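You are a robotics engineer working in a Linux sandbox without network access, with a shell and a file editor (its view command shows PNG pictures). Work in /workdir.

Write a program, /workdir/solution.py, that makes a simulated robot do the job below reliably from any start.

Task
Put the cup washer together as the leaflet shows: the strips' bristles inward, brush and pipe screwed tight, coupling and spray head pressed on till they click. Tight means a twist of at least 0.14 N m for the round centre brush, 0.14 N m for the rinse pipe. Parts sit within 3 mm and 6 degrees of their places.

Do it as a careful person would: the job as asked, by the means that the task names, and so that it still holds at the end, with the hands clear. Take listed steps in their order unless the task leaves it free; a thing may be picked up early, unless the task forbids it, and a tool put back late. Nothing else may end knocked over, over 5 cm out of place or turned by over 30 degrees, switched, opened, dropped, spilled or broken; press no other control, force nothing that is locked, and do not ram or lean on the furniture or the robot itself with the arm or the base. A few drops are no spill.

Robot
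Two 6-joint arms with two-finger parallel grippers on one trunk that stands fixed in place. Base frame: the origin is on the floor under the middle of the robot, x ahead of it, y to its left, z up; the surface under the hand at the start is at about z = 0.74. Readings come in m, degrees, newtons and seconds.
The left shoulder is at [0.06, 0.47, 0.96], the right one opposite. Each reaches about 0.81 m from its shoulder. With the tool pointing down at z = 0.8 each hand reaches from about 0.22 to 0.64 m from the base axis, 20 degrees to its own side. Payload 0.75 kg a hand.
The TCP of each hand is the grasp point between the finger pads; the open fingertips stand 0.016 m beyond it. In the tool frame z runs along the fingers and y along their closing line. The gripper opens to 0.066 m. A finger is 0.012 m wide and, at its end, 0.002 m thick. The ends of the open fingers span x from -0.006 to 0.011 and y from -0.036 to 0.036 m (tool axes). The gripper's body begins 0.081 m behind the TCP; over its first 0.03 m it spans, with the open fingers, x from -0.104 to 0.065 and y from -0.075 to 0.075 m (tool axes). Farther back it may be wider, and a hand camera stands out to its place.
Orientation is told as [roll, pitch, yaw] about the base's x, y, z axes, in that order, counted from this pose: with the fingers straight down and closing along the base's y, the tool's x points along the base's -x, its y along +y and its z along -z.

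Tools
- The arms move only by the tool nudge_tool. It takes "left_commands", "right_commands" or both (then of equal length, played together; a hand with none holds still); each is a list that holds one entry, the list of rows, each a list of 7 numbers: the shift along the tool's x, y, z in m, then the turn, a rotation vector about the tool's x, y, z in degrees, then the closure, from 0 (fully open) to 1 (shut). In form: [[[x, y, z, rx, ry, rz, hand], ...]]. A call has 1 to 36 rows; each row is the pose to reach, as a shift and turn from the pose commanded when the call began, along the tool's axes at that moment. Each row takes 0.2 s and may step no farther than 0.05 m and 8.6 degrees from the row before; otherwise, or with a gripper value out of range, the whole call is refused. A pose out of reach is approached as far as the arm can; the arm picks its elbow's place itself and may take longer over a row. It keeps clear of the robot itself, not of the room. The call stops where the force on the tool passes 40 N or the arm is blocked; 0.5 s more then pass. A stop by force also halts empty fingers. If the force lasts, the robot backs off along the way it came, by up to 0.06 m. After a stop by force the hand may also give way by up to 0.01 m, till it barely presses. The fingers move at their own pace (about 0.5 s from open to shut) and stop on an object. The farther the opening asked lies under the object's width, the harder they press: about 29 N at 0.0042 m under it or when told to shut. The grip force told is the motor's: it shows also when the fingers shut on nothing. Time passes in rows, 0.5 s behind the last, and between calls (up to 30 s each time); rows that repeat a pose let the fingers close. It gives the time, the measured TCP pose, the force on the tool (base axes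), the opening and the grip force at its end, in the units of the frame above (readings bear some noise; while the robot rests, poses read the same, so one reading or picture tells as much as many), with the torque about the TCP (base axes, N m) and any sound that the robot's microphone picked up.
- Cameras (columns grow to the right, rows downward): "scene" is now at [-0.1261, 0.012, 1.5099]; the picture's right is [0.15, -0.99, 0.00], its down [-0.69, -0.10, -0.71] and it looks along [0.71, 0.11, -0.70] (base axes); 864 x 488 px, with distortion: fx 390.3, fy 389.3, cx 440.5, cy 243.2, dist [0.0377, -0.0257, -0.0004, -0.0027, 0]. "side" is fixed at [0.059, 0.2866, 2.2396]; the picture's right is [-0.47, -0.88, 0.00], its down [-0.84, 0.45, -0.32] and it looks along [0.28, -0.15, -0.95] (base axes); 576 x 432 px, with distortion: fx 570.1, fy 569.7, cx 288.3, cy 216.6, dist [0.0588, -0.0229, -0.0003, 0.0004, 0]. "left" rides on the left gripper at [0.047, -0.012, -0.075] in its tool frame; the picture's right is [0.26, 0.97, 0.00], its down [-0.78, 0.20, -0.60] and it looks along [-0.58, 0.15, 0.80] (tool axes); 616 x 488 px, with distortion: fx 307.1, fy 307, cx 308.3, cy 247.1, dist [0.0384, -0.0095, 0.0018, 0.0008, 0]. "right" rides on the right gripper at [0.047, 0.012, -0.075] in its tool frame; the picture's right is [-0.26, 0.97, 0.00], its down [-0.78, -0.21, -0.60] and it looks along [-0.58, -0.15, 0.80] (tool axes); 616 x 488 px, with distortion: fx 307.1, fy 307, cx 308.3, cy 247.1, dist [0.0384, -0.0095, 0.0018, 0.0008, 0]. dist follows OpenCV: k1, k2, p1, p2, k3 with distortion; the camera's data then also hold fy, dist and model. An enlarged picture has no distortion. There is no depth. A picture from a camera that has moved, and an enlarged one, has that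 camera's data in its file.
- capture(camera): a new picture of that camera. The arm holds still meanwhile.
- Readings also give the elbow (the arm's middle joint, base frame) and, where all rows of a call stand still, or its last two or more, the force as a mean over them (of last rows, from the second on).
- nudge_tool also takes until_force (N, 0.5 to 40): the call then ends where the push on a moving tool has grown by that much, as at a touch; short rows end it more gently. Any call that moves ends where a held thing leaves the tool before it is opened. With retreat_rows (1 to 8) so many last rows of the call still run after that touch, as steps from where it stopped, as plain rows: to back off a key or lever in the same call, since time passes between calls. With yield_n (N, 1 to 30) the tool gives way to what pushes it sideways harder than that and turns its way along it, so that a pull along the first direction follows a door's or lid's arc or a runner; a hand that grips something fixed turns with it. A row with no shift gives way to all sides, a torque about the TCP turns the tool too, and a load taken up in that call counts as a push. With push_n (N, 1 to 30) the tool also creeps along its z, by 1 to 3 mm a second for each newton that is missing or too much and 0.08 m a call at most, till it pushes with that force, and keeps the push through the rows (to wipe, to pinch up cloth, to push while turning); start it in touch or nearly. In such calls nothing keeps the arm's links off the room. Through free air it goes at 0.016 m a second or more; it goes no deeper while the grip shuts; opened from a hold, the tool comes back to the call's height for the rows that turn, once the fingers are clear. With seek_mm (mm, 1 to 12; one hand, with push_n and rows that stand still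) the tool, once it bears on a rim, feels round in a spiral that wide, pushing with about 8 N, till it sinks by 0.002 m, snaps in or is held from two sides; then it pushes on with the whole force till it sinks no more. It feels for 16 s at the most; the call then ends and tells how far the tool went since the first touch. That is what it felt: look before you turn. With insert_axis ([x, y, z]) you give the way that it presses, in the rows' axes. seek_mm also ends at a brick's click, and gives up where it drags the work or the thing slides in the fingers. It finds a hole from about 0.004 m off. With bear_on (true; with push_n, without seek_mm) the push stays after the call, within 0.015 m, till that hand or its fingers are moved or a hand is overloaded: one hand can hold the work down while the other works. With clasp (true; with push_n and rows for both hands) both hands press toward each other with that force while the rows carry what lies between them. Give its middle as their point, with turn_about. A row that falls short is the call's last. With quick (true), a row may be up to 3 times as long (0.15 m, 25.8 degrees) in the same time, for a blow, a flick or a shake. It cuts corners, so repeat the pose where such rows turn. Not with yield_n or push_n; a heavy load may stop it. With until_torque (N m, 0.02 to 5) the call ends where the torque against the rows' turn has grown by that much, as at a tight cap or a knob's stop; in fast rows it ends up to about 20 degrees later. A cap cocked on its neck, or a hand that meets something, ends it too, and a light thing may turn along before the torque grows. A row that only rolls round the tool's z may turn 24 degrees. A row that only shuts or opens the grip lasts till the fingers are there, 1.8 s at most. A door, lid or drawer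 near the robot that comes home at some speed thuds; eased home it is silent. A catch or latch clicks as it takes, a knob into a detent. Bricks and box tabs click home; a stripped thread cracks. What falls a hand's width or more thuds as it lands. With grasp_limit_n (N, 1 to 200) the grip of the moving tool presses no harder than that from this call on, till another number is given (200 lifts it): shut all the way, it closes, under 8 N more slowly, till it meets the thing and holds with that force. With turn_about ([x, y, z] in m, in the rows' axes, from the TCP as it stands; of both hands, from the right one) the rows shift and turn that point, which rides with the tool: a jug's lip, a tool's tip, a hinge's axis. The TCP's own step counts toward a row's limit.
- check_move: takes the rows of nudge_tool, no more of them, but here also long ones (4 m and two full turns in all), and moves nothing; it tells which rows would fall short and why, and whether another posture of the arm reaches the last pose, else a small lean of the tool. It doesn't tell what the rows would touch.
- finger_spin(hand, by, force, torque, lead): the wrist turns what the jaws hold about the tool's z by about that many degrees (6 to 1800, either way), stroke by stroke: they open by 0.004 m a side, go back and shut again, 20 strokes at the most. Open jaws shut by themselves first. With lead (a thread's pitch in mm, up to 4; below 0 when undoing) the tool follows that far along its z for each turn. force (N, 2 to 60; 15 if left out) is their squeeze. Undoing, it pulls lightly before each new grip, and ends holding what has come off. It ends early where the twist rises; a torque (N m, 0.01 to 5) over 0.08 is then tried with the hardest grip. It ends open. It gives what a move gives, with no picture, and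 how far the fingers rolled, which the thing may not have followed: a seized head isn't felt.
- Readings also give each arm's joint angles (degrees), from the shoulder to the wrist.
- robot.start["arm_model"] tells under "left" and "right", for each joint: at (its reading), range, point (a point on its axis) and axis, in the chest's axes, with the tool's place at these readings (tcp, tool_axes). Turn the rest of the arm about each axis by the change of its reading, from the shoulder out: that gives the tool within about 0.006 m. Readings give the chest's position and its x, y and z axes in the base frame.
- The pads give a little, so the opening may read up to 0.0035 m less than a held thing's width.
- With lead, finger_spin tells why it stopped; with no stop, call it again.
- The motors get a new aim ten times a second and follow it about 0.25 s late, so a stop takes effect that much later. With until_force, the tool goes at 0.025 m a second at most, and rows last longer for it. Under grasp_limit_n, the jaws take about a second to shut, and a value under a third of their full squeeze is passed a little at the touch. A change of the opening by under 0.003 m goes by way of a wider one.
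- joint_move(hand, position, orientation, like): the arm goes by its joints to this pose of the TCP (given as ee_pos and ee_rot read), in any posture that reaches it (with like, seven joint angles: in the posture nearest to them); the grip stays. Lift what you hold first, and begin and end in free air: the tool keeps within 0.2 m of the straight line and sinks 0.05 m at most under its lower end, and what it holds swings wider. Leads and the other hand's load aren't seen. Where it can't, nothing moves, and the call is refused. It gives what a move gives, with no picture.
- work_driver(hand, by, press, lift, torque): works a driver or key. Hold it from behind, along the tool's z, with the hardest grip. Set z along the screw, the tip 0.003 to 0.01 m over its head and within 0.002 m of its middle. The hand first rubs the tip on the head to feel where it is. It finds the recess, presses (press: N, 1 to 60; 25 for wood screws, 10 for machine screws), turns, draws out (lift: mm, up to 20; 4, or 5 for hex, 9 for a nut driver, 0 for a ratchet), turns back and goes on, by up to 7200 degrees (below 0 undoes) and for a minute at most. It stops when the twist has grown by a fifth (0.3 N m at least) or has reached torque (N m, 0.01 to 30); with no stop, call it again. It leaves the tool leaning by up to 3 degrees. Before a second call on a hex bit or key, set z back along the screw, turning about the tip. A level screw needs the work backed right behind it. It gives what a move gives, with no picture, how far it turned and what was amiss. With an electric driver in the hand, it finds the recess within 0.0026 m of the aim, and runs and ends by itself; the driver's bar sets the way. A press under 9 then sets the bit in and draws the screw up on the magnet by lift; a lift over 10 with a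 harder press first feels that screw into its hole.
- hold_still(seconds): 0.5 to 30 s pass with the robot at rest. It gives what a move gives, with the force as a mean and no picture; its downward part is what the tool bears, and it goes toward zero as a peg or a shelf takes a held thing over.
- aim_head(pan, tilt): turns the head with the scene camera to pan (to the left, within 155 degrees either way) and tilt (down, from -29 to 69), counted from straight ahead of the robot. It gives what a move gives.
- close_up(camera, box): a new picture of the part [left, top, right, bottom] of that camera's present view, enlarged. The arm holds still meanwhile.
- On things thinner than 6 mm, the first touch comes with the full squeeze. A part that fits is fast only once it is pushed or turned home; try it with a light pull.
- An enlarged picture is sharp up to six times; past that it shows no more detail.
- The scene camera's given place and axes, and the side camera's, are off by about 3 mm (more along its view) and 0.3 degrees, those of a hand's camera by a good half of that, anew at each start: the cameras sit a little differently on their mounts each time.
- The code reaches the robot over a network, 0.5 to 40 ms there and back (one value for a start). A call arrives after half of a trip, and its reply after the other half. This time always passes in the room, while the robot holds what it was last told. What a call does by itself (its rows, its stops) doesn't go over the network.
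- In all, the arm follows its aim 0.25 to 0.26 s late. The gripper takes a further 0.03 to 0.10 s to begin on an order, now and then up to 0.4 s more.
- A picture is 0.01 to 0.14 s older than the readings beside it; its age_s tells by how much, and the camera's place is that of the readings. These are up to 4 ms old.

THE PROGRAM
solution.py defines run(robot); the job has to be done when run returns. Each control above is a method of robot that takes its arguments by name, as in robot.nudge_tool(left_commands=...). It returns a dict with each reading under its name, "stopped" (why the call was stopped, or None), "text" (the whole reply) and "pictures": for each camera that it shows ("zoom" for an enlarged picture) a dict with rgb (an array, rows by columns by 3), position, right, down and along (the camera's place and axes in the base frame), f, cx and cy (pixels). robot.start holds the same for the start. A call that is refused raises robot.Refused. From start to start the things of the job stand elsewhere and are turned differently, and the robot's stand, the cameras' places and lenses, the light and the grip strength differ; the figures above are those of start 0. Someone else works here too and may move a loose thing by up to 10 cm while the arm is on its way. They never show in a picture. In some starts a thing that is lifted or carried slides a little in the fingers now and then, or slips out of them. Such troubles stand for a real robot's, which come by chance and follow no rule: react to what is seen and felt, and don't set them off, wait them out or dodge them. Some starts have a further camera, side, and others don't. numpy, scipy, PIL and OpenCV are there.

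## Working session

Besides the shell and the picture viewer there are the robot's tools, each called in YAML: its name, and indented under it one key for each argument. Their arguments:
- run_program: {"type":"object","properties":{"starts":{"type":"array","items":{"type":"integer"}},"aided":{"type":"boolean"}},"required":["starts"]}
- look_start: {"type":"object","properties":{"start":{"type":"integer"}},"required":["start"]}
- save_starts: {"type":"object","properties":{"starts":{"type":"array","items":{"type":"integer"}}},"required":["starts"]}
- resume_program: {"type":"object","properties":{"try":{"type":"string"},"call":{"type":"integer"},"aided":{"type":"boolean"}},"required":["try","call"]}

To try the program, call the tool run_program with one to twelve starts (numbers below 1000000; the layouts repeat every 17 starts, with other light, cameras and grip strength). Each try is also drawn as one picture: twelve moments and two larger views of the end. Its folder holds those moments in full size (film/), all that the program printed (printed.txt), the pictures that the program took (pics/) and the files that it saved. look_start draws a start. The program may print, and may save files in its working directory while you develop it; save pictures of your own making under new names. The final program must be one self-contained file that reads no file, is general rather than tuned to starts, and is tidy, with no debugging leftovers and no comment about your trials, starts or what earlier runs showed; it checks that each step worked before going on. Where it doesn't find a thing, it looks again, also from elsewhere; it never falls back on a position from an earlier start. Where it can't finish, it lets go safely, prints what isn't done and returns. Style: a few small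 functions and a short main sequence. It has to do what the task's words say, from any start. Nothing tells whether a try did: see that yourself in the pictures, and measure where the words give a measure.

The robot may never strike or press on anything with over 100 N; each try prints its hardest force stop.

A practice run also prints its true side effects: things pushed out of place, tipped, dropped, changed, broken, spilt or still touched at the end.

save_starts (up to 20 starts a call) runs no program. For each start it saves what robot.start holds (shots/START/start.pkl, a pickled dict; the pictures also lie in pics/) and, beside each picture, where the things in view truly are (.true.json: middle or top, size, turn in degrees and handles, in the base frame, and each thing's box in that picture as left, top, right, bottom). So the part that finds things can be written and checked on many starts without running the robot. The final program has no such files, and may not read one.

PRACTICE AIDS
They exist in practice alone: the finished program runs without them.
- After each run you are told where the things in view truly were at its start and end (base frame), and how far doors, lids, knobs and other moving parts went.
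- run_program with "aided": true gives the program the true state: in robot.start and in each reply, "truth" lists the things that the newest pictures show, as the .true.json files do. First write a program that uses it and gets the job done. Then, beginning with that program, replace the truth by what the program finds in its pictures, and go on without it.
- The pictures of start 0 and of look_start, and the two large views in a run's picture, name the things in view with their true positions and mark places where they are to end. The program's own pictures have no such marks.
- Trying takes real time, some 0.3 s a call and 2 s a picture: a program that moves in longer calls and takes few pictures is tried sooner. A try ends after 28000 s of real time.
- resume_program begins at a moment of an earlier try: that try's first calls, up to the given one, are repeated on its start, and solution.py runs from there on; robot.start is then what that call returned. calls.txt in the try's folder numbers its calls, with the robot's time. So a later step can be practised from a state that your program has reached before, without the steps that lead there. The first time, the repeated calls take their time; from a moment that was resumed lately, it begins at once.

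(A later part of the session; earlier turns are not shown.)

```bash
cd /workdir && cat dev/55_find.py
```

```text
# ---------------------------------------------------------------- finding things on the table

PITCH = 0.004
SURE, LIKELY = 0.85, 0.7  # scores of a recognised part
GRID = np.stack(np.meshgrid(np.arange(0.16, 0.86, PITCH), np.arange(-0.52, 0.68, PITCH), TABLE, indexing="ij"), -1)[:, :, 0]
TONES = {  # the shades of each tone: redness, blueness and brightness against the table's wood
    "wood": [(0, 0.02, -0.2)], "grey": [(-0.22, 0.28, 0)], "dark": [(-0.25, 0.3, -1.35)], "red": [(0.8, 0.18, -0.88)],
    "orange": [(0.45, -0.24, -0.76)], "green": [(-0.85, -0.17, -0.15)],
    "yellow": [(-0.1, -0.35, 0), (0, -0.5, -0.15), (0.18, -0.7, -0.36), (0.18, -0.42, -0.6), (0, -0.95, 0), (-0.14, -0.7, 0.28)],
}
MARKS = {  # points of each part by their tone, the large parts first
    "ring": {"grey": 57 * ring_of(8) + 32 * UP},
    "brush": {"red": np.outer((132, 145), UP), "dark": np.outer((25, 50, 75), UP)},
    "strip": {"grey": np.outer((126, 135), UP), "dark": [(12, 0, 35), (12, 0, 65), (12, 0, 95)]},
    "rest": {"green": np.vstack([22 * ring_of(4), 38 * ring_of(4)]) + 4 * UP},
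    "pipe": {"yellow": np.outer((0, 4, 8), UP)},
    "coupling": {"yellow": np.outer((0, 10, 20, 30, 45), UP)},
    "cage": {"orange": np.outer((0, 6, 12, 18), UP), "grey": np.outer((38,), UP)},
    "head": {"yellow": np.outer((2, 10, 18), UP)},
    "sieve": {"grey": np.vstack([np.outer((12, 24), UP), 10 * ring_of(4) + 4 * UP])},
    "sleeve": {"grey": np.vstack([np.outer((0, 6), UP), 10 * ring_of(4) + 24 * UP])},
}
FALLEN = {"cage": (90, 180), "sieve": (111,), "coupling": (103,), "brush": (90,), "strip": (-90, 90), "pipe": (93,),
          "sleeve": (90,), "head": (90, 180)}  # the pitches at which a part can lie


def is_blue(colours):
    red, green, blue = np.moveaxis(colours.astype(float), -1, 0)
    return (blue > 1.45 * red + 4) & (blue > green)


def washer_outline(view, mounted):
    """Likely poses of the washer, from the largest blue patch in a view of the whole table."""
    mask = is_blue(cv2.resize(view.rgb, view.size // 3, interpolation=cv2.INTER_AREA)).astype(np.uint8)
    mask = cv2.morphologyEx(mask, cv2.MORPH_CLOSE, np.ones((3, 3)))
    count, labels, stats, middles = cv2.connectedComponentsWithStats(cv2.morphologyEx(mask, cv2.MORPH_OPEN, np.ones((3, 3))))
    if count < 2:
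        return []
    largest = 1 + stats[1:, cv2.CC_STAT_AREA].argmax()
    mask, middle, guesses = labels == largest, view.on_plane(3 * middles[largest], TABLE + 0.05), []

    def blue_of(pose):
        covers = [view.silhouette(part.shape, pose @ part.seat, 3) for part in mounted if part.name == "ring"]
        return view.silhouette(WASHER, pose, 3) > sum(covers)

    for yaw in range(0, 360, 10):
        pose = shift(*middle[:2], TABLE) @ turn(z=yaw)
        if blue_of(pose).any():
            pose = shift(*(middle - view.on_plane(3 * np.argwhere(blue_of(pose)).mean(0)[::-1], TABLE + 0.05))) @ pose
            guesses.append(((blue_of(pose) & mask).sum() / (blue_of(pose) | mask).sum(), pose))
    return [pose for _, pose in sorted(guesses, key=lambda guess: -guess[0])[:6]]


def find_washer(cell):
    """Measure the washer's place with the head camera, looking for it anew if it is not where it was."""
    rig, mounted = cell.rig, [part for part in cell.parts if part.seated]
    rig.doubt(0.002)
    for tilt in (50, 44, 56, 50):
        if rig.state[-1].any() and rig.lock(rig.look("scene", around(WASHER, rig.washer, 0.06)), cell.hands() + cell.bodies()):
            return
        park_both(cell)
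        cell.robot.aim_head(pan=0, tilt=tilt)
        view, fits = rig.look("scene"), []
        for pose in washer_outline(view, mounted):
            others = [(part.shape, pose @ part.seat) for part in mounted]
            fits.append(fit(rig.shape, pose, view, doubt_of([20, 20, 0, 0, 0, 8]), pose[:3, 3], others,
                            spreads=(9, 9, 6, 6, 4, 3, 2, 1.5)))
        if fits:
            rig.place_washer(max(fits, key=lambda result: result.share).pose)
    raise Trouble("the washer is not seen")


def around(shape, pose, margin):
    return np.vstack([shape.corners(pose) + margin * step for step in ring_of(4)])


def likeness(view):
    """For each tone, a picture of how well the view's pixels match it."""
    pixels = view.project(GRID[35:135:2, 40:245:2])
    colours = sample(view.blurred(0.7), pixels)[view.frames(pixels)] + 12
    warmth = colours[:, 0] / colours[:, 2]
    wood = np.median(colours[warmth >= np.percentile(warmth, 30)], 0)
    red, green, blue = np.moveaxis(np.log((view.blurred(0.7) + 12) / wood), -1, 0)
    tones = np.dstack([red - green, blue - green, green])
    match = {name: np.exp(-0.5 * np.min([norm((tones - shade) / (0.16, 0.16, 0.6)) for shade in shades], 0) ** 2)
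             for name, shades in TONES.items()}
    total = sum(match.values()) + 0.02
    return {name: (value / total).astype(np.float32) for name, value in match.items()}


def covered(view, bodies):
    """The pixels that show these bodies."""
    mask = sum((view.silhouette(shape, pose) for shape, pose in bodies), np.zeros(view.size[::-1], np.uint8))
    return cv2.dilate(mask, np.ones((7, 7))) > 0


def grounded(part, pose):
    """The pose, turned like this one, in which the part touches the level of the origin."""
    pose = shift(*-pose[:3, 3]) @ pose
    return shift(z=-part.shape.corners(pose)[:, 2].min()) @ pose


def restings(part, fallen):
    """The ways in which a part can rest on the table, each turned about the vertical as often as makes a difference."""
    ways = [[turn(z=yaw) @ shift(z=part.kind.stand * MM) for yaw in range(0, 360 // part.kind.folds, 15)]]
    for pitch in FALLEN.get(part.name, ()) if fallen else ():
        ways.append([turn(z=yaw) @ grounded(part, turn(y=pitch)) for yaw in range(0, 1 if pitch == 180 else 360, 20)])
    return ways


def tone_score(part, view, match, pose, places):
    """How well the tones at a part's marks, and not those beside it, match for a pose shifted to each place."""
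    def matched(tone, points):
        pixels = view.project(places + points[:, None, None])
        return np.array([sample(match[tone], table) for table in pixels]) * view.frames(pixels)

    marks = {tone: apply(pose, MM * np.array(points)) for tone, points in MARKS[part.name].items()}
    main, aside = next(iter(marks)), (part.radius + 0.008) * view.pose[:3, 0]
    beside = matched(main, marks[main].mean(0) + np.array([aside, -aside])).mean(0) * (0.25 if main == "grey" else 0.9)
    return np.vstack([matched(tone, points) for tone, points in marks.items()]).mean(0) - beside


def edge_score(part, view, pose, places):
    """How well the part's edges match for a pose shifted to each place."""
    middle = view.on_plane(view.size / 2, TABLE)
    points, _, normals = visible_edges(part.shape, shift(*middle) @ pose, view)
    pick = np.linspace(0, len(points), 50, endpoint=False).astype(int)
    return view.agreement(view.project(places[:, None] + points[pick] - middle), normals[pick], 2.0).mean(1) if len(points) else 0


def guesses(cell, part, view, match, poses):
    """A few places on the table or the washer's deck, with a turn among the poses, where the part may be."""
    on_deck = WASHER.distance(apply(inv(cell.rig.washer), GRID + 0.02 * UP)) < 0
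    ground = GRID + DECK * MM * UP * on_deck[..., None]
    scores = np.zeros((len(poses), *GRID.shape[:2]))
    for score, pose in zip(scores, poses):
        allowed = cell.table if pose[2, 2] < 0.7 else ~on_deck | (part.kind.stand == 0)
        tones = tone_score(part, view, match, pose, ground) * allowed
        likely = tones >= max(np.percentile(tones, 96), min(tones.max(), 0.2))
        score[likely] = tones[likely] + 2 * edge_score(part, view, pose, ground[likely])
    best, turns = scores.max(0), scores.argmax(0)
    peaks = map(tuple, np.argwhere((best == cv2.dilate(best, np.ones((7, 7)))) & (best > 0.3)))
    return [shift(*ground[peak]) @ poses[turns[peak]] for peak in sorted(peaks, key=lambda peak: -best[peak])[:4]]


def loose_doubt(part, pose, reach):
    """The doubt and the pivot for fitting a loose part that is within about reach millimetres of a pose."""
    lean = 2 if pose[2, 3] > TABLE + 0.008 else 0.2
    yaw = 6 if part.kind.folds < 24 or pose[2, 2] < 0.7 else 0
    return doubt_of([reach, reach, 1.5 + part.kind.stand / 8, lean, lean, yaw]), apply(pose, part.kind.tips * MM * UP)


def bristle_shade(pose, view):
    """How much darker than a strip's upper end the picture is where its bristles would show."""
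    bar, bristles = (view.silhouette(Shape().hull(cloud / MM), pose) > 0 for cloud in SHAPES["strip"].clouds)
    shown = bristles & ~bar if apply(inv(pose), view.pose[:3, 3])[0] < 0 else bristles
    end = sample(view.blurred(1.0), view.project(apply(pose, [[0.132 * UP]]))).sum()
    return np.log((0.8 * end + 30) / (view.blurred(1.0)[shown].sum(-1) + 30)).sum() / (bristles.sum() + 1)


def is_reversed(part, pose, view):
    """A strip's edges look alike from both sides: whether its bristles are on the other one."""
    return part.name == "strip" and bristle_shade(pose @ turn(z=180), view) > bristle_shade(pose, view) + 0.1


def is_embedded(cell, part, pose):
    """Whether a small part at this pose, away from its seat, would have its core inside something else."""
    core = apply(pose, MM * np.outer((5, 10, 15), UP))
    inside = any(shape.distance(apply(inv(place), core)).min() < -0.003 for shape, place in cell.solids(part))
    return inside and not part.kind.stand and norm((pose - cell.seat(part))[:3, 3]) > 0.012


def recognise(cell, part, pose, view, match):
    """Fit a loose part near a pose. Returns how sure that is, by its edges and tones, and the fitted pose."""
    pose = pose @ turn(z=180 * is_reversed(part, pose, view))
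    found = fit(part.shape, pose, view, *loose_doubt(part, pose, 4), cell.solids(part), spreads=(5, 4, 3, 2, 1.5, 1.5))
    tones = tone_score(part, view, match, found.pose, np.zeros((1, 1, 3))).item()
    shown = view.shows(part.shape.corners(found.pose), cell.solids(part)).mean()
    decoy = any(name == part.name and norm(apply(other - found.pose, (0 * UP, 0.02 * UP))).max() < 0.008 for name, other in cell.decoys)
    score = found.share * min(1.5 * shown, 1) + min(tones, 0.6) / 2 - 0.3 * (decoy or is_embedded(cell, part, found.pose))
    note("guess", view, part.shape, found.pose, found.share, part.name, tones, shown, score)
    return score, found.pose


def detect(cell, part, views, fallen, least):
    """The pose of a part that scores at least so much in one of the (view, likeness) pairs; or None."""
    found, known = [], [(other.shape, other.pose) for other in cell.loose() if other.pose is not None]
    for view, match in views:
        taken = covered(view, known)
        match = {tone: np.where(taken, np.minimum(match[tone], 0.25), match[tone]) for tone in MARKS[part.name]}
        poses = [pose for poses in restings(part, fallen) for pose in guesses(cell, part, view, match, poses)]
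        found += [recognise(cell, part, pose, view, match) for pose in poses + [cell.seat(part)] * fallen]
    score, pose = max(found, key=lambda option: option[0] + 0.04 * (option[1][2, 2] > 0.7), default=(0, None))
    return pose if score > least else None


def lookout(cell, arm, point):
    """A hand camera's view of the table around a point, which also calibrates that arm."""
    way = unit((point - SHOULDER[arm.side]) * (1, 1, 0))
    arm.follow(swing(arm, raised(arm.side, tool_at(point - 0.14 * way, bearing(way), 12), ALOFT - point[2])))
    view = cell.rig.look(arm.side)
    cell.rig.lock(view, cell.bodies())
    park(arm)
    return view


def lookouts(cell):
    """Views from the empty hands: of the washer, of what it hides from the head, and of the table's front."""
    washer = cell.rig.washer[:3, 3]
    for point in (washer, washer + (0.2, 0, 0), np.array([0.3, 0, TABLE])):
        for arm in cell.arms.values():
            if not arm.hold:
                yield lookout(cell, arm, point)


def measure_room(cell, views):
    """For each point of the grid, how far it is from anything but bare table, the washer and the loose parts."""
    bare = np.zeros(GRID.shape[:2], np.uint8)
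    for view, match in views:
        known = covered(view, [(WASHER, cell.rig.washer), *cell.bodies()])
        pixels = view.project(GRID)
        bare |= (sample(np.maximum(match["wood"], known), pixels) > 0.35) & view.frames(pixels)
    bare = cv2.morphologyEx(bare, cv2.MORPH_CLOSE, np.ones((5, 5)))
    for shape, pose in (part.stand for part in cell.parts if part.stand):
        bare[shape.distance(apply(inv(pose), GRID + MM * UP)) < 0] = 0
    return PITCH * cv2.distanceTransform(bare, cv2.DIST_L2, 5)


def place_found(cell, part, pose):
    part.pose = pose
    if pose is not None and part.kind.stand and not part.fallen and norm((pose - cell.seat(part))[:2, 3]) > 0.015:
        part.stand = Shape().tube(36, 0, 34 if part.name == "strip" else 16), shift(*pose[:2, 3], TABLE)


def is_gone(cell, part, views):
    """Whether the views look on the part's place and do not show it there."""
    middle = part.shape.corners(part.pose).mean(0, keepdims=True)
    scores = [recognise(cell, part, part.pose, *pair)[0] for pair in views if pair[0].shows(middle, cell.solids(part))[0]]
    return max(scores, default=1) < LIKELY - 0.05


def find_missing(cell, parts, views, fallen, least):
    """Look in the views for those parts whose place is not known. Tells whether all are known now."""
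    for part in parts:
        if part.pose is None:
            place_found(cell, part, detect(cell, part, views, fallen, least))
    return all(part.pose is not None for part in parts)


def survey(cell, fallen=False):
    """Find the washer, the loose parts and the free room: from the head and, for what is missing, from the hands."""
    find_washer(cell)
    held = [arm.hold.part for arm in cell.arms.values() if arm.hold]
    parts = [part for name in MARKS for part in cell.loose() if part.name == name and part not in held]
    tiles = [[(x, y, z) for x, z in ((0.22, TABLE), (0.75, TABLE + 0.18)) for y in ys] for ys in ((0, 0.6), (-0.46, 0.14))]
    views = [(view, likeness(view)) for view in (cell.rig.look("scene", tile) for tile in tiles)]
    for part in parts:
        if part.pose is not None and is_gone(cell, part, views):
            part.pose = None
    if not find_missing(cell, parts, views, fallen, SURE):
        for view in lookouts(cell):
            views.append((view, likeness(view)))
            if find_missing(cell, parts, views[-1:], fallen, SURE):
                break
        find_missing(cell, parts, views, fallen, LIKELY)
    cell.room = measure_room(cell, views[:len(tiles)])
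    cell.table |= cell.room > 0
```

```bash
cd /workdir && cat dev/60_skills.py dev/70_fasten.py
```

```text
# ---------------------------------------------------------------- picking up and putting down

def forget(cell, part):
    """Give up the place at which a loose part was thought to be."""
    cell.decoys.append((part.name, part.pose))
    part.pose = part.stand = None


def overturned(part):
    """The part's pose if it stood on its other end."""
    return part.pose @ twist(np.r_[0, 0, 0, 0, 180, 0], part.shape.corners().mean(0))


def spot(cell, part, side, reach):
    """Find a loose part anew with a hand's camera, within about reach millimetres."""
    view = cell.rig.look(side, around(part.shape, part.pose, reach * MM + 0.01), least=0.5)
    poses = [part.pose] + [overturned(part)] * (180 in FALLEN.get(part.name, ()) and reach > 5)
    found, *others = [search(part.shape, pose, view, *loose_doubt(part, pose, reach), cell.solids(part)) for pose in poses]
    note("spot", view, part.shape, found.pose, found.share, gap(part.pose, found.pose), *[other.share for other in others])
    if others and others[0].share > max(found.share + 0.1, SEEN):
        part.pose = others[0].pose
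        raise Trouble(f"the {part.name} is the other way up")
    if found.share < (SEEN if part.name == "brush" else 0.5):
        forget(cell, part)
        raise Trouble(f"the {part.name} is not where it was seen")
    part.pose = found.pose
    if is_reversed(part, found.pose, view):
        part.pose = found.pose @ turn(z=180)
        raise Trouble(f"the {part.name} faces the other way")


def spot_on_washer(cell, part, side, reach):
    """Find the washer anew with a hand's camera, and with it something that is on it."""
    rig, on_washer = cell.rig, inv(cell.rig.washer) @ part.pose
    rig.doubt(0.1 * reach * MM)
    if not rig.lock(rig.look(side), cell.bodies()):
        raise Trouble("the washer is not where it was seen")
    part.pose = rig.washer @ on_washer


def take(cell, hold, limit=200):
    """Bring the open fingers round the part, guided by the hand's camera, and shut them."""
    arm, part = hold.arm, hold.part
    arm.closure = 1 - (hold.width + GAPE) / OPENING
    top = part.shape.corners(part.pose)[:, 2].max() - apply(part.pose @ hold.grasp, (0.004, 0, 0.016))[2]
    come_over(arm, raised(arm.side, part.pose @ hold.grasp, top + 0.02))
    for reach in (10, 3, 3):
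        before = part.pose
        (spot_on_washer if part.done else spot)(cell, part, arm.side, reach)
        if reach < 10 and norm(((part.pose - before) @ hold.grasp)[:2, 3]) < 0.002:
            break
        arm.settle(raised(arm.side, part.pose @ hold.grasp, min(top + 0.002, 0.05)), 0.002)
    if arm.settle(part.pose @ hold.grasp, 0.0013, 6) > 0.003:
        raise Trouble(f"the fingers do not get round the {part.name}")
    hold.grasp, arm.clicked = inv(part.pose) @ arm.pose, False
    arm.grip(0, limit)
    note("took", arm.side, part.name, arm.width, hold.width)
    if not hold.firm:
        if not (part.seated or part.done):
            forget(cell, part)
        raise Trouble(f"the fingers missed the {part.name}")


def pick(cell, hold):
    arm, part, draw = hold.arm, hold.part, pull(cell, hold.part)
    take(cell, hold)
    arm.hold, hold.origin, part.pose = hold, part.pose, None
    arm.line(raised(arm.side, arm.pose, draw), 0.008)
    rise(arm, hold.load)


def slide(arm, goal):
    """Lower the hand to a pose, giving way sideways, or till what it holds goes no deeper. Returns the height that is left."""
    step, force = 0.008, 0
    while (height := arm.pose[2, 3] - goal[2, 3]) > 0.001 and force < 10:
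        goal, step = shift(*(arm.pose - goal)[:2, 3] / 2) @ goal, min(step, height)
        arm.line(shift(z=height - step) @ goal, 0.007, push=-force * UP)
        sunk = height - (arm.pose[2, 3] - goal[2, 3])
        note("slid", round(height * 1e3, 1), round(step * 1e3, 1), force, round(sunk * 1e3, 1))
        force, step = force + 3 * (sunk < step / 2), np.clip(2 * sunk, 0.003, 0.025)
    return height


def let_go(hold):
    """Open the fingers without a jolt and draw them off a little."""
    arm = hold.arm
    arm.relax()
    arm.grip(hold.width + GAPE / 2)
    arm.hold = None
    arm.line(raised(arm.side, arm.pose, 0.025))


def set_down(hold, pose):
    arm, goal = hold.arm, pose @ hold.grasp
    come_over(arm, raised(arm.side, goal, 0.03), hold.load)
    arm.settle(shift(z=0.006 + hold.part.kind.stand * MM) @ goal)
    slide(arm, shift(z=-0.002) @ goal)
    let_go(hold)
    hold.part.pose = pose
    park(arm)


# ---------------------------------------------------------------- putting a part in its seat

def watch(cell, hold, rank):
    """Bring the other hand to where its camera sees the held part and its seat from the side; rank 0 is the best place."""
    arm, rig, foot, options = cell.other(hold.arm), cell.rig, hold.pose[:3, 3], []
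    lens, held, others = rig.lenses[arm.side], (hold.part.shape, hold.pose), cell.hands(arm.side) + cell.bodies()
    sightline = bearing(foot - (hold.arm.pose @ rig.mounts[hold.arm.side])[:3, 3])
    for aside, distance, tilt in itertools.product(range(-45, 46, 15), (0.28, 0.36), (10, 25, 40)):
        heading = bearing(foot - SHOULDER[arm.side]) + aside
        pose = tool_at((*foot[:2], ALOFT + 0.03), heading, 0) @ shift(x=distance) @ turn(y=-tilt)
        apart = norm(apply(hold.arm.pose, np.outer((0, -0.1, -0.2), UP))[:, None] - apply(pose, np.outer((0, -0.1), UP))).min()
        if leeway(arm.side, pose) > 3 and apart > 0.24 and pose[0, 3] > 0.16:
            lens.pose = pose @ rig.mounts[arm.side]
            part_edges = visible_edges(*held, lens, [(rig.shape, rig.washer), *others])[0]
            seat_edges = visible_edges(rig.shape, rig.washer, lens, [held, *others])[0]
            seen = np.sqrt(len(part_edges) * (norm(seat_edges - foot) < 0.07).sum())
            options.append((seen * abs(np.sin(np.radians(heading - sightline))) * (1 + tilt / 200) / distance ** 0.5, pose))
    if options:
        arm.follow(swing(arm, sorted(options, key=lambda option: -option[0])[rank % len(options)][1]))


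def is_missing(part, pose, view, others):
    """Whether the washer's blue shows where the part should."""
    marks = apply(pose, MM * np.vstack(list(MARKS[part.name].values())))
    blue = is_blue(sample(view.blurred(1.0), view.project(marks)[None]))[0][view.shows(marks, others)]
    return 2 * blue.sum() > len(blue)


def refine(cell, part, pose, doubt, pivot, cameras):
    """Fit a part near the washer in one camera after another. Returns its pose and whether any of them saw it."""
    rig, on_washer, seen = cell.rig, inv(cell.rig.washer) @ pose, False
    for name in cameras:
        view = rig.look(name, around(part.shape, rig.washer @ on_washer, 0.05), 0.17 if name == "scene" else 0.25)
        others = cell.hands(name) + cell.bodies(part)
        if rig.lock(view, [(part.shape, rig.washer @ on_washer), *others]):
            others.append((rig.shape, rig.washer))
            found = search(part.shape, rig.washer @ on_washer, view, doubt, pivot, others)
            note("refine", view, part.shape, found.pose, found.share, gap(rig.washer @ on_washer, found.pose), "BLUE" * int(is_missing(part, found.pose, view, others)))
            if found.share > SEEN and not is_missing(part, found.pose, view, others):
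                on_washer, doubt, seen = inv(rig.washer) @ found.pose, found.doubt + doubt_of([0.3] * 3 + [0.1] * 3), True
    return rig.washer @ on_washer, seen


def in_fingers(hold, view, hand):
    """Fit the held part in its own hand's view, allowing for more of a slide if it does not fit at once."""
    skew, fits = 3 if hold.part.name == "ring" else 1, []
    for scale in (1, 3):
        doubt = doubt_of([2.5 * scale, 1.5, 2.5 * scale, skew, 2 * scale, 1.5], hand[:3, :3])
        fits.append(search(hold.part.shape, hand @ inv(hold.grasp), view, doubt, hand[:3, 3]))
        if fits[0].share > 0.5:
            break
    found = max(fits, key=lambda result: result.share)
    note("held", view, hold.part.shape, found.pose, found.share, gap(hand @ inv(hold.grasp), found.pose))
    if found.share < SEEN or not hold.firm:
        raise Trouble(f"the {hold.part.name} is not seen in the fingers")
    return found


def sight(cell, hold):
    """Measure the held part against the washer, with the cameras of both hands and of the head. Returns its pose."""
    arm, part, rig = hold.arm, hold.part, cell.rig
    near = rig.look(arm.side, np.vstack([around(part.shape, shift(z=z) @ hold.pose, 0.04) for z in (0, -0.03)]), least=0.6)
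    hand = near.pose @ inv(rig.camera_in_hand(arm.side))
    found = in_fingers(hold, near, hand)
    in_camera, pivot = inv(near.pose) @ found.pose, hand[:3, 3]
    rig.doubt(0.001)
    locked = rig.lock(near, [(part.shape, found.pose), *cell.bodies()])
    camera = inv(rig.washer) @ near.pose
    doubt = 4 * (found.doubt + repivot(near.doubt, pivot - near.pose[:3, 3])) + doubt_of([0.4] * 3 + [0.2] * 3)
    pose, seen = refine(cell, part, near.pose @ in_camera, doubt, pivot, (cell.other(arm).side, "scene"))
    if not (locked or seen):
        raise Trouble("the washer is not where it was seen")
    hold.grasp = inv(pose) @ rig.washer @ camera @ inv(rig.camera_in_hand(arm.side))
    note("=", inv(cell.seat(part)) @ pose)
    return pose


def line_up(cell, hold, height):
    """Hover with the part so high over its seat. Returns the hand's pose that would seat it."""
    for leniency in (1, 1, 1.3, 1.7, 2):
        pose = sight(cell, hold)
        seat = cell.seat(hold.part) @ hold.spin
        seated, error = seat @ inv(pose) @ hold.arm.pose, gap(pose, shift(z=height) @ seat)
        if norm(error[:3] * (1, 1, 0.7)) < 0.004 * leniency and norm(error[3:]) < 1.5 * leniency:
            return seated
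        if leeway(hold.arm.side, shift(z=height) @ seated) < -3:
            break
        hold.arm.settle(shift(z=height) @ seated)
    raise Trouble(f"the {hold.part.name} can't be lined up with its seat")


def enter(hold, seated):
    """Lower the part gently into the mouth of its seat. Tells whether it went in."""
    arm, mouth = hold.arm, shift(z=hold.part.kind.mouth * MM) @ seated
    arm.settle(shift(z=0.003) @ mouth, 0.0008, 6)
    arm.line(shift(z=-0.002) @ mouth, 0.002, NO_PUSH)
    for force in (2, 4, 6):
        if arm.pose[2, 3] > mouth[2, 3] - 0.004:
            arm.press(force, 0.002)
    note("entered", gap(mouth, arm.pose))
    return arm.pose[2, 3] < mouth[2, 3] - 0.003


def in_channel(cell, hold):
    """Whether a strip that has gone down a little is in its channel, and not beside it."""
    error = inv(cell.seat(hold.part)) @ sight(cell, hold)
    return norm(error[:2, 3]) < 0.004


def insert(cell, hold):
    """Bring the held part over its seat, line it up and slide it in, feeling round the measured place if need be."""
    arm, part = hold.arm, hold.part
    hover = (part.kind.mouth + part.kind.shaft + 5) * MM
    find_washer(cell)
    come_over(arm, raised(arm.side, cell.seat(part) @ hold.spin @ hold.grasp, hover + 0.02), hold.load)
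    for attempt in range(12):
        if attempt % 3 == 0:
            watch(cell, hold, attempt)
            aim = line_up(cell, hold, hover)
        seated = shift(*0.0006 * np.sqrt(max(attempt - 1, 0)) * turn(z=137.5 * attempt)[:3, 0]) @ aim
        if part.kind.shaft:
            arm.settle(shift(z=hover) @ seated)
        if enter(hold, seated) and (part.name != "strip" or in_channel(cell, hold)) and slide(arm, seated) < 0.015:
            return
        arm.line(shift(z=hover) @ seated, push=NO_PUSH)
    raise Trouble(f"the {part.name} does not go in")


def misfit(cell, part, seat):
    """How far the part is from a pose in the washer's frame, as a share of what is allowed."""
    error = inv(cell.rig.washer @ seat) @ part.pose
    turned = abs(wrap(bearing(error[:3, 0]), 360 / part.kind.folds)) * (part.kind.folds < 24)
    point = part.kind.tips * MM * UP
    return max(norm(apply(error, point) - point) / 0.003, np.degrees(np.arccos(min(error[2, 2], 1))) / 5, turned / 5)


def inspect(cell, part, seat, cameras):
    """Measure a part that was let go, and tell whether it sits at this pose in the washer's frame."""
    cell.rig.doubt(0.001)
    pose = cell.rig.washer @ seat
    doubt = doubt_of([2, 2, 4, 3, 3, 4 * (part.kind.folds < 24)])
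    pose, seen = refine(cell, part, pose, doubt, part.shape.corners(pose).mean(0), cameras)
    part.pose = pose if seen else None
    note("inspected", inv(cell.rig.washer @ seat) @ pose, seen and round(misfit(cell, part, seat), 2))
    return seen and misfit(cell, part, seat) < 1


# ---------------------------------------------------------------- pressing and screwing

CLICKING, THREADED = ("coupling", "head"), ("brush", "pipe")
TWIST = 0.28  # N m at which the fingers are to slip on a tight part
ROLL = 150


def press_home(hold):
    """Press the held part down, harder each time, till it clicks or the hand strays. Tells whether it clicked."""
    arm, start = hold.arm, hold.arm.pose
    for force in (8, 13, 18, 23):
        strayed = gap(start, arm.pose)
        if arm.clicked or norm(strayed[:2]) > 0.004 or norm(strayed[3:]) > 3:
            break
        arm.press(force)
        note("pressed", force, gap(start, arm.pose), arm.clicked)
    return arm.clicked


def holds_fast(hold):
    """Try the held part with a light pull."""
    arm = hold.arm
    arm.relax()
    start = arm.pose
    arm.press(-5, -0.002)
    fast = arm.pose[2, 3] - start[2, 3] < 0.003
    note("pulled", gap(start, arm.pose))
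    slide(arm, start)
    return fast


def click(cell, part):
    """Take a seated part afresh, as upright as may be, and press it on."""
    hold = hold_to_move(cell, part)
    if not hold:
        cell.want_nearer()
        raise Trouble(f"the {part.name} is out of reach")
    take(cell, hold)
    part.seated = press_home(hold) or holds_fast(hold)
    let_go(hold)
    if not part.seated:
        raise Trouble(f"the {part.name} does not click")


def hold_upright(cell, part):
    """A hold along a seated part's axis, with the wrist rolled back for a long stroke."""
    side, grasp = nearest_side(part.pose[:3, 3]), pinch(part.kind.tips * MM * UP, 0, 0) @ shift(x=0.003)
    start = forward(side, np.r_[inverse(side, part.pose @ grasp)[:5], -ROLL])
    if norm(gap(start, part.pose @ grasp)[:3]) > 0.001 or leeway(side, shift(z=0.01) @ start) < 0:
        cell.want_nearer()
        raise Trouble(f"the {part.name} is out of reach for screwing")
    part.pose = start @ inv(grasp)
    return Hold(cell.arms[side], part, grasp, part.kind.width * MM, np.eye(4))


def screw(cell, part):
    """Turn a seated part by strokes of the wrist till two in a row meet its stop, and see that it has gone down."""
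    hold = hold_upright(cell, part)
    arm, squeeze, stops = hold.arm, 2 * TWIST / hold.width, []
    take(cell, hold, squeeze)
    start = arm.pose
    while True:
        arm.send([np.r_[arm.aim[:5], ROLL]], until_torque=0.1)
        note("stroke", round(arm.read[5]), gap(start, arm.pose)[:3] * 1e3, arm.width, arm.reply[arm.side + "_moment"], bool(arm.reply["stopped"]))
        stops.append(bool(arm.reply["stopped"]))
        if stops[-2:] == [True, True] or len(stops) == 8:
            break
        arm.grip(hold.width + GAPE / 2)
        arm.follow([inverse(arm.side, start)])
        if norm(gap(arm.pose, start)[:3]) > 0.0015:
            arm.settle(start, 0.0015)
        arm.grip(0, squeeze)
    let_go(hold)
    if not inspect(cell, part, shift(z=-part.kind.home * MM) @ part.seat, (arm.side, "scene")):
        raise Trouble(f"the {part.name} is not screwed down")
    park(arm)
    arm.reset(arm.home)


def tighten_nut(cell, pipe):
    """The pipe is too thin for a firm twist: turn it by its nut till the fingers slip."""
    for angle in (30, 20, 12):
        nut = cell.fixture("nut")
        motion = twist(np.r_[0, 0, 0, 0, 0, -angle], nut.pose[:3, 3])
        if hold := hold_to_move(cell, nut, motion, cell.solids(pipe)):
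            note("nut", angle)
            take(cell, hold, 2 * TWIST / hold.width)
            hold.arm.line(twist(np.r_[0, 0, 0, 0, 0, -angle], nut.pose[:3, 3]) @ hold.arm.pose, push=NO_PUSH)
            note("turned", hold.arm.reply[hold.arm.side + "_moment"])
            let_go(hold)
            return
    note("nut", 0)
    cell.want_nearer()
    raise Trouble("the pipe's nut is out of reach")


def fasten(cell, part):
    part.pose = cell.seat(part)
    if part.name in THREADED:
        screw(cell, part)
    else:
        click(cell, part)
    if part.name == "pipe":
        tighten_nut(cell, part)
```

```bash
cd /workdir && cat dev/75_tow.py dev/90_main.py
```

```text
# ---------------------------------------------------------------- sliding the washer within reach

SPANS = {  # how far a seat may be from the shoulder that brings its part, and from the nearer shoulder
    "cage": (1, 0.65), "sieve": (1, 0.65), "coupling": (1, 0.61), "brush": (0.68, 0.555), "strip": (0.52, 1),
    "ring": (0.6, 1), "pipe": (0.63, 0.555), "sleeve": (1, 0.585), "rest": (1, 0.585), "head": (1, 0.585),
}
SLACK = 0.012
HALF_PLATE = 0.148 + 0.08j
DRAG_CENTRE, GYRATION = -0.01, 0.11  # of the friction under the washer
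WAYS = 0.02 * np.exp(2j * np.pi * np.arange(24) / 24)
OUTLINE = np.concatenate([np.linspace(a, b, 7, endpoint=False) for a, b in itertools.pairwise(
    (HALF_PLATE, -HALF_PLATE.conjugate(), -HALF_PLATE, HALF_PLATE.conjugate(), HALF_PLATE))])


def flat(point):
    """A point of the table as a complex number; a place of the washer is two such, its origin and its x axis."""
    return point[..., 0] + 1j * point[..., 1]


def plate_gap(origin, axis, points):
    local = (points - origin) / axis
    return np.hypot((abs(local.real) - HALF_PLATE.real).clip(0), (abs(local.imag) - HALF_PLATE.imag).clip(0))


def span(origin, axis, part, side):
    """How far a part's seat is from a shoulder, and somewhat farther if the pot stands between them."""
    seat, pot = flat(part.seat[:3, 3]), complex(*POT) * MM
    way = (flat(SHOULDER[side]) - origin) / axis - seat
    if abs(seat - pot) < 0.06:
        return abs(way + seat - pot)
    return abs(way) + 0.08 * np.clip(2 * np.cos(np.angle(way / (pot - seat))) - 0.8, 0, 1)


def overreach(part, origin, axis, caution):
    """By how much places of the washer put a part's seat too far from the shoulders, or the pot too near the part.

    With caution, a part is no longer to be handed over by way of the table.
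    """
    spans, (bring, work) = {side: span(origin, axis, part, side) for side in SHOULDER}, SPANS[part.name]
    over = np.minimum(*spans.values()) - work
    if part.pose is not None and not part.seated:
        side, place = nearest_side(part.pose[:3, 3]), flat(part.pose[:3, 3])
        way = flat(SHOULDER[side]) - place
        wrist = place + way / abs(way) * np.clip(abs(way) - 0.56, 0, 0.13)
        crowding = 0.12 - abs(origin + axis * complex(*POT) * MM - wrist) - bool(part.kind.stand)
        over = np.maximum(np.maximum(over, crowding), spans[side] - (min(bring, 0.66) if caution else bring))
    return over + caution


def hardship(cell, origin, axis):
    """How badly places of the washer suit the next step and, less so, the later ones."""
    steps = {part.name: part for part in cell.parts if not part.done}.values()
    overs = [overreach(part, origin, axis, cell.caution * (k == 0)).clip(0) for k, part in enumerate(steps)]
    return sum((2 * over + 0.25 * (over > SLACK / 2)) * (1 if k else 4) for k, over in enumerate(overs))


@dataclass
class Tow:
    """A series of pulls on the washer."""
    score: float
    effort: float
    trail: list  # the washer's places along the way
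    legs: list  # the hitch of each pull and the place where it ends
    struck: np.ndarray  # which of the loose parts stand in the way


def room_at(cell, points):
    rows, columns = (((axis - first) / PITCH).round().astype(int).clip(0, size - 1) for axis, first, size in
                     zip((points.real, points.imag), GRID[0, 0], GRID.shape))
    return cell.room[rows, columns]


def pulls(origin, axis, hitch):
    """The places, step by step, of the washer as it trails a hitch that is pulled in each of the ways."""
    places = [(origin + 0 * WAYS, axis + 0 * WAYS)]
    for _ in range(6):
        origin, axis = places[-1]
        lever = axis * (hitch - DRAG_CENTRE)
        turned = axis * np.exp(1j * (lever.conj() * WAYS).imag / (GYRATION ** 2 + abs(lever) ** 2))
        places.append((origin + WAYS + (axis - turned) * hitch, turned))
    return np.swapaxes(places, 0, 1)


def longer_tows(cell, tow, hitch, parts):
    """The tows that add one pull by this hitch."""
    origins, axes = pulls(*tow.trail[-1], flat(hitch.seat[:3, 3]))
    room = room_at(cell, origins[..., None] + axes[..., None] * OUTLINE)
    reach = np.min([np.maximum.accumulate(span(origins, axes, hitch, side)) for side in SHOULDER], 0)
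    able = np.logical_and.accumulate((room >= np.minimum(room[0] - 0.003, 0.018).clip(min(room[0].min(), 0.008))).all(-1)) & (reach < 0.7)
    gaps = plate_gap(origins[..., None], axes[..., None], flat(np.array([part.pose[:3, 3] for part in parts]).reshape(-1, 3)))
    needs = np.minimum(np.array([part.radius + 0.022 for part in parts]), gaps[0] - 0.002)
    struck = np.logical_or.accumulate(gaps < needs) | tow.struck
    efforts = tow.effort + 0.08 + 0.02 * np.arange(len(origins))[:, None] + (reach - 0.6).clip(0)
    scores = efforts + struck @ np.array([5 if part.kind.stand else 0.1 + part.radius for part in parts]) + hardship(cell, origins, axes)
    for step, way in np.argwhere(able[1:]) + (1, 0):
        trail = list(zip(origins[1:step + 1, way], axes[1:step + 1, way]))
        yield Tow(scores[step, way], efforts[step, way], tow.trail + trail, tow.legs + [(hitch, trail[-1])], struck[step, way])


def hitches(cell):
    """What the washer can be pulled by, with the parts that are on it by now."""
    seated, done = {part.name for part in cell.parts if part.seated}, {part.name for part in cell.parts if part.done}
    usable = {"socket": True, "boss": "pipe" not in seated, "nipple": "coupling" not in seated, "coupling": "coupling" in done}
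    return [cell.fixture(name) for name in usable if usable[name]]


def washer_place(cell):
    return flat(cell.rig.washer[:3, 3]), flat(cell.rig.washer[:3, 0])


def is_barred(cell, hitch, place):
    return any(name == hitch.name and norm(np.subtract(place, other) * (1, 0.15)) < 0.04 for name, other in cell.barred)


def plan_tow(cell, parts):
    """The best tow, by a beam search; it has no legs if none is worth it."""
    place = washer_place(cell)
    best = Tow(hardship(cell, *place), 0, [place], [], np.zeros(len(parts), bool))
    beam, usable = [best], hitches(cell)
    for _ in range(8):
        tows = [longer for tow in beam if tow.effort + 0.1 < best.score for hitch in usable
                if not is_barred(cell, hitch, tow.trail[-1]) for longer in longer_tows(cell, tow, hitch, parts)]
        distinct = {}
        for tow in sorted(tows, key=lambda tow: tow.score):
            origin, axis = tow.trail[-1]
            distinct.setdefault((round(origin.real / 0.03), round(origin.imag / 0.03), round(np.angle(axis) / 0.2)), tow)
        beam = list(distinct.values())[:80]
        best = min([best, *beam[:1]], key=lambda tow: tow.score)
    return best


def drag(arm, motion):
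    """Lead the hand through a level motion in short stretches, pulling as hard as it takes to keep up."""
    start = arm.pose
    way = gap(start, motion @ start)
    count, force = int(norm(way[:3]) / 0.021) + 1, 8 * unit(way[:3])
    for stretch in range(1, count + 4):
        goal = twist(way * min(stretch / count, 1), start[:3, 3]) @ start
        arm.line(goal, 0.007, force + 2 * UP)
        short = (goal - arm.pose)[:3, 3] * (1, 1, 0)
        note("dragged", gap(goal, arm.pose), force, arm.width)
        if stretch >= count and short @ unit(way[:3]) < 0.005 or arm.width < 0.005:
            return
        force = force + 250 * short
        force *= min(25 / norm(force), 1)


def tow_by(cell, hitch, place):
    """Slide the washer to a place by a hitch. Tells whether a hand could take hold of it for that."""
    origin, axis = place
    goal = shift(origin.real, origin.imag, cell.rig.washer[2, 3]) @ turn(z=np.angle(axis, deg=True))
    motion = goal @ inv(cell.rig.washer)
    hold = hold_to_move(cell, hitch, motion, cell.on_table())
    if hold:
        take(cell, hold)
        on_washer = inv(cell.rig.washer) @ hold.pose
        with contextlib.suppress(Trouble):
            drag(hold.arm, motion)
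        cell.rig.place_washer(hold.pose @ inv(on_washer))
        let_go(hold)
        park(hold.arm)
        hold.arm.reset(hold.arm.home)
        find_washer(cell)
        note("towed", gap(goal, cell.rig.washer))
    return bool(hold)


def free_places(cell, part, resting, trail):
    """Poses for a part on the open table, clear of the washer's trail, that suit both its taker and its mounter."""
    corners = part.shape.corners(resting)
    middle, spots = flat(corners.mean(0)), flat(GRID[::3, ::3]).ravel()
    radius = abs(flat(corners) - middle).max()
    gaps = [room_at(cell, spots) + 0.008, *(plate_gap(*place, spots) for place in trail)]
    gaps += [abs(spots[:, None] - flat(other.shape.corners(other.pose))).min(1) for other in cell.loose()
             if other is not part and other.pose is not None]
    spare, (origin, axis) = np.min(gaps, 0) - radius - 0.028, trail[-1]
    mounter = min(SHOULDER, key=lambda side: span(origin, axis, part, side))
    taker, mounter = (abs(spots - flat(SHOULDER[side])) for side in (nearest_side(part.pose[:3, 3]), mounter))
    cost = 2 * (taker - 0.56).clip(0) + 4 * (mounter - 0.55).clip(0) - 2 * spare.clip(None, 0.03)
    cost = np.where((spare > 0) & (np.minimum(taker, mounter) > 0.27), cost + 0.3 * abs(spots - flat(part.pose[:3, 3])), np.inf)
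    for _ in range(5):
        if cost.min() < np.inf:
            best = spots[cost.argmin()]
            cost[abs(spots - best) < 0.05] = np.inf
            yield shift((best - middle).real, (best - middle).imag, TABLE) @ resting


def handier_poses(part):
    """How to set a part down: upright if it can stand, else lying with its top toward the robot, or away from it."""
    if part.name not in ("strip", "brush"):
        yield np.eye(4)
    if part.fallen and part.name in FALLEN:
        outward = bearing(part.pose[:3, 3] - SHOULDER[nearest_side(part.pose[:3, 3])])
        lying = grounded(part, part.pose if part.pose[2, 2] > -0.7 else turn(y=90))
        for yaw in (180, 0):
            yield turn(z=outward + yaw - bearing(lying[:3, 2])) @ lying


def move_aside(cell, part, trail):
    """Put a loose part out of the way and handier. Tells whether a hand could."""
    for resting in handier_poses(part):
        for goal in free_places(cell, part, resting, trail):
            if hold := hold_to_carry(cell, part, goal):
                note("aside", part.name, hold.arm.side, goal[:2, 3], goal[:3, 2])
                pick(cell, hold)
                set_down(hold, goal @ hold.spin)
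                return True
    return False


def bring_near(cell, part):
    """Slide the washer till the hands can reach a part's seat, first clearing loose parts out of its way."""
    cell.barred = []
    for _ in range(16):
        if overreach(part, *washer_place(cell), cell.caution) < SLACK:
            return
        parts = [loose for loose in cell.loose() if loose.pose is not None]
        tow = plan_tow(cell, parts)
        note("plan", round(tow.score, 2), [hitch.name for hitch, _ in tow.legs], len(tow.trail), [p.name for p, s in zip(parts, tow.struck) if s])
        if not tow.legs:
            return
        if tow.struck.any():
            if not move_aside(cell, parts[tow.struck.argmax()], tow.trail):
                raise Trouble("a part is in the washer's way")
        elif not tow_by(cell, *tow.legs[0]):
            cell.barred.append((tow.legs[0][0].name, tow.trail[0]))


# ---------------------------------------------------------------- the job

ATTEMPTS = 8


def share_out_strips(cell):
    """Give each loose strip the channel that lets the arm do all of them most easily."""
    strips = [part for part in cell.loose() if part.name == "strip" and part.pose is not None]

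    def ease(strip, seat):
        side, grasps = nearest_side(strip.pose[:3, 3]), np.array([grasp for grasp, *_ in strip.grasps()])
        ends = (strip.pose, shift(z=0.035) @ strip.pose, cell.rig.washer @ seat, shift(z=0.135) @ cell.rig.washer @ seat)
        return np.min([leeway(side, end @ grasps) for end in ends], 0).max()

    seats = [strip.seat for strip in strips]
    table = np.array([[ease(strip, seat) for seat in seats] for strip in strips])
    order = max(itertools.permutations(range(len(strips))), key=lambda order: sorted(table[range(len(strips)), order]))
    for strip, channel in zip(strips, order):
        strip.seat = seats[channel]


def fetch(cell, part):
    """Pick a part up so that the same hand can seat it; where none can, set it down handier or bring the washer nearer."""
    if part.pose is None:
        raise Trouble(f"the {part.name} is not seen")
    for attempt in range(6):
        bring_near(cell, part)
        if part.name == "strip":
            share_out_strips(cell)
        if hold := hold_to_carry(cell, part, cell.seat(part), (part.kind.mouth + part.kind.shaft + 12) * MM):
            note("hold", part.name, hold.arm.side, round(np.degrees(np.arccos(-hold.grasp[2, 2]))), hold.width)
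            pick(cell, hold)
            return hold
        if attempt % 2 > part.fallen or not move_aside(cell, part, [washer_place(cell)]):
            cell.want_nearer()
    raise Trouble(f"no hand can bring the {part.name} to its seat")


def seat(cell, part):
    """Put a part in its seat, press it on if it is one that clicks, and see that it stays there."""
    hold, clicked = cell.held() or fetch(cell, part), False
    try:
        insert(cell, hold)
        clicked = part.name in CLICKING and press_home(hold)
    except Trouble:
        if hold.firm or norm((hold.pose - cell.seat(part))[:2, 3]) > 0.01:
            raise
    let_go(hold)
    place = part.seat @ hold.spin
    sits = clicked or inspect(cell, part, place, (hold.arm.side, cell.other(hold.arm).side, "scene"))
    park_both(cell)
    if not (sits or inspect(cell, part, place, ("scene",))):
        raise Trouble(f"the {part.name} does not sit in its place")
    part.seated, part.done = True, clicked or not part.kind.home


def mount(cell, part):
    """One step of the leaflet."""
    note("STEP", part.name)
    if not part.seated:
        seat(cell, part)
    if not part.done:
        bring_near(cell, part)
        fasten(cell, part)
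        park_both(cell)
    part.seat, part.done, cell.caution = shift(z=-part.kind.home * MM) @ part.seat, True, 0.0
    if part.name == "pipe":
        cell.rig.shape = WASHER_WITH_PIPE


def clear_hands(cell, keep=lambda part: False):
    """Take both hands home; a part that is still held goes back where it came from, unless it is to be kept."""
    for arm in cell.arms.values():
        arm.relax()
        if not arm.hold or arm.width < 0.003:
            arm.hold = None
            arm.grip(max(arm.width + GAPE / 2, 0.02) if arm.closure == 1 else arm.width)
    park_both(cell)
    hold = cell.held()
    if hold and not (hold.firm and keep(hold.part)):
        set_down(hold, hold.origin)
    for arm in cell.arms.values():
        arm.reset(shift(z=0.04 * bool(arm.hold)) @ arm.home)


def set_up(cell):
    """Find the washer, calibrate both arms on it and find the parts."""
    for arm in cell.arms.values():
        arm.reset(arm.home)
    find_washer(cell)
    for arm in cell.arms.values():
        lookout(cell, arm, cell.rig.washer[:3, 3])
    survey(cell)


def persist(cell, step, *arguments):
    """Do a step; after any trouble clear the hands, look round and try again. Tells whether it was done."""
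    for attempt in range(ATTEMPTS):
        try:
            if attempt:
                clear_hands(cell, keep=lambda part: part.kind.stand and part in arguments)
                survey(cell, fallen=True)
            step(cell, *arguments)
            return True
        except (Trouble, cell.robot.Refused) as trouble:
            print("Trouble:", trouble)
    return False


def mount_all(cell):
    return all(persist(cell, mount, part) for part in cell.parts if not part.done)


def review(cell):
    """Look again at the parts that only lie in their seats; one that later steps have disturbed is to be done again."""
    for part in cell.parts:
        if part.name in ("cage", "sieve", "ring") and not inspect(cell, part, part.seat, ("scene",)):
            part.seated = part.done = part.pose is None or misfit(cell, part, part.seat) < 1.5


def run(robot):
    cell = Cell(robot)
    if persist(cell, set_up) and mount_all(cell) and persist(cell, review) and mount_all(cell):
        print("The cup washer is put together.")
        return
    try:
        clear_hands(cell)
    except (Trouble, robot.Refused) as trouble:
        print("The hands could not be cleared:", trouble)
    print("Not done:", ", ".join(part.name for part in cell.parts if not part.done))
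```

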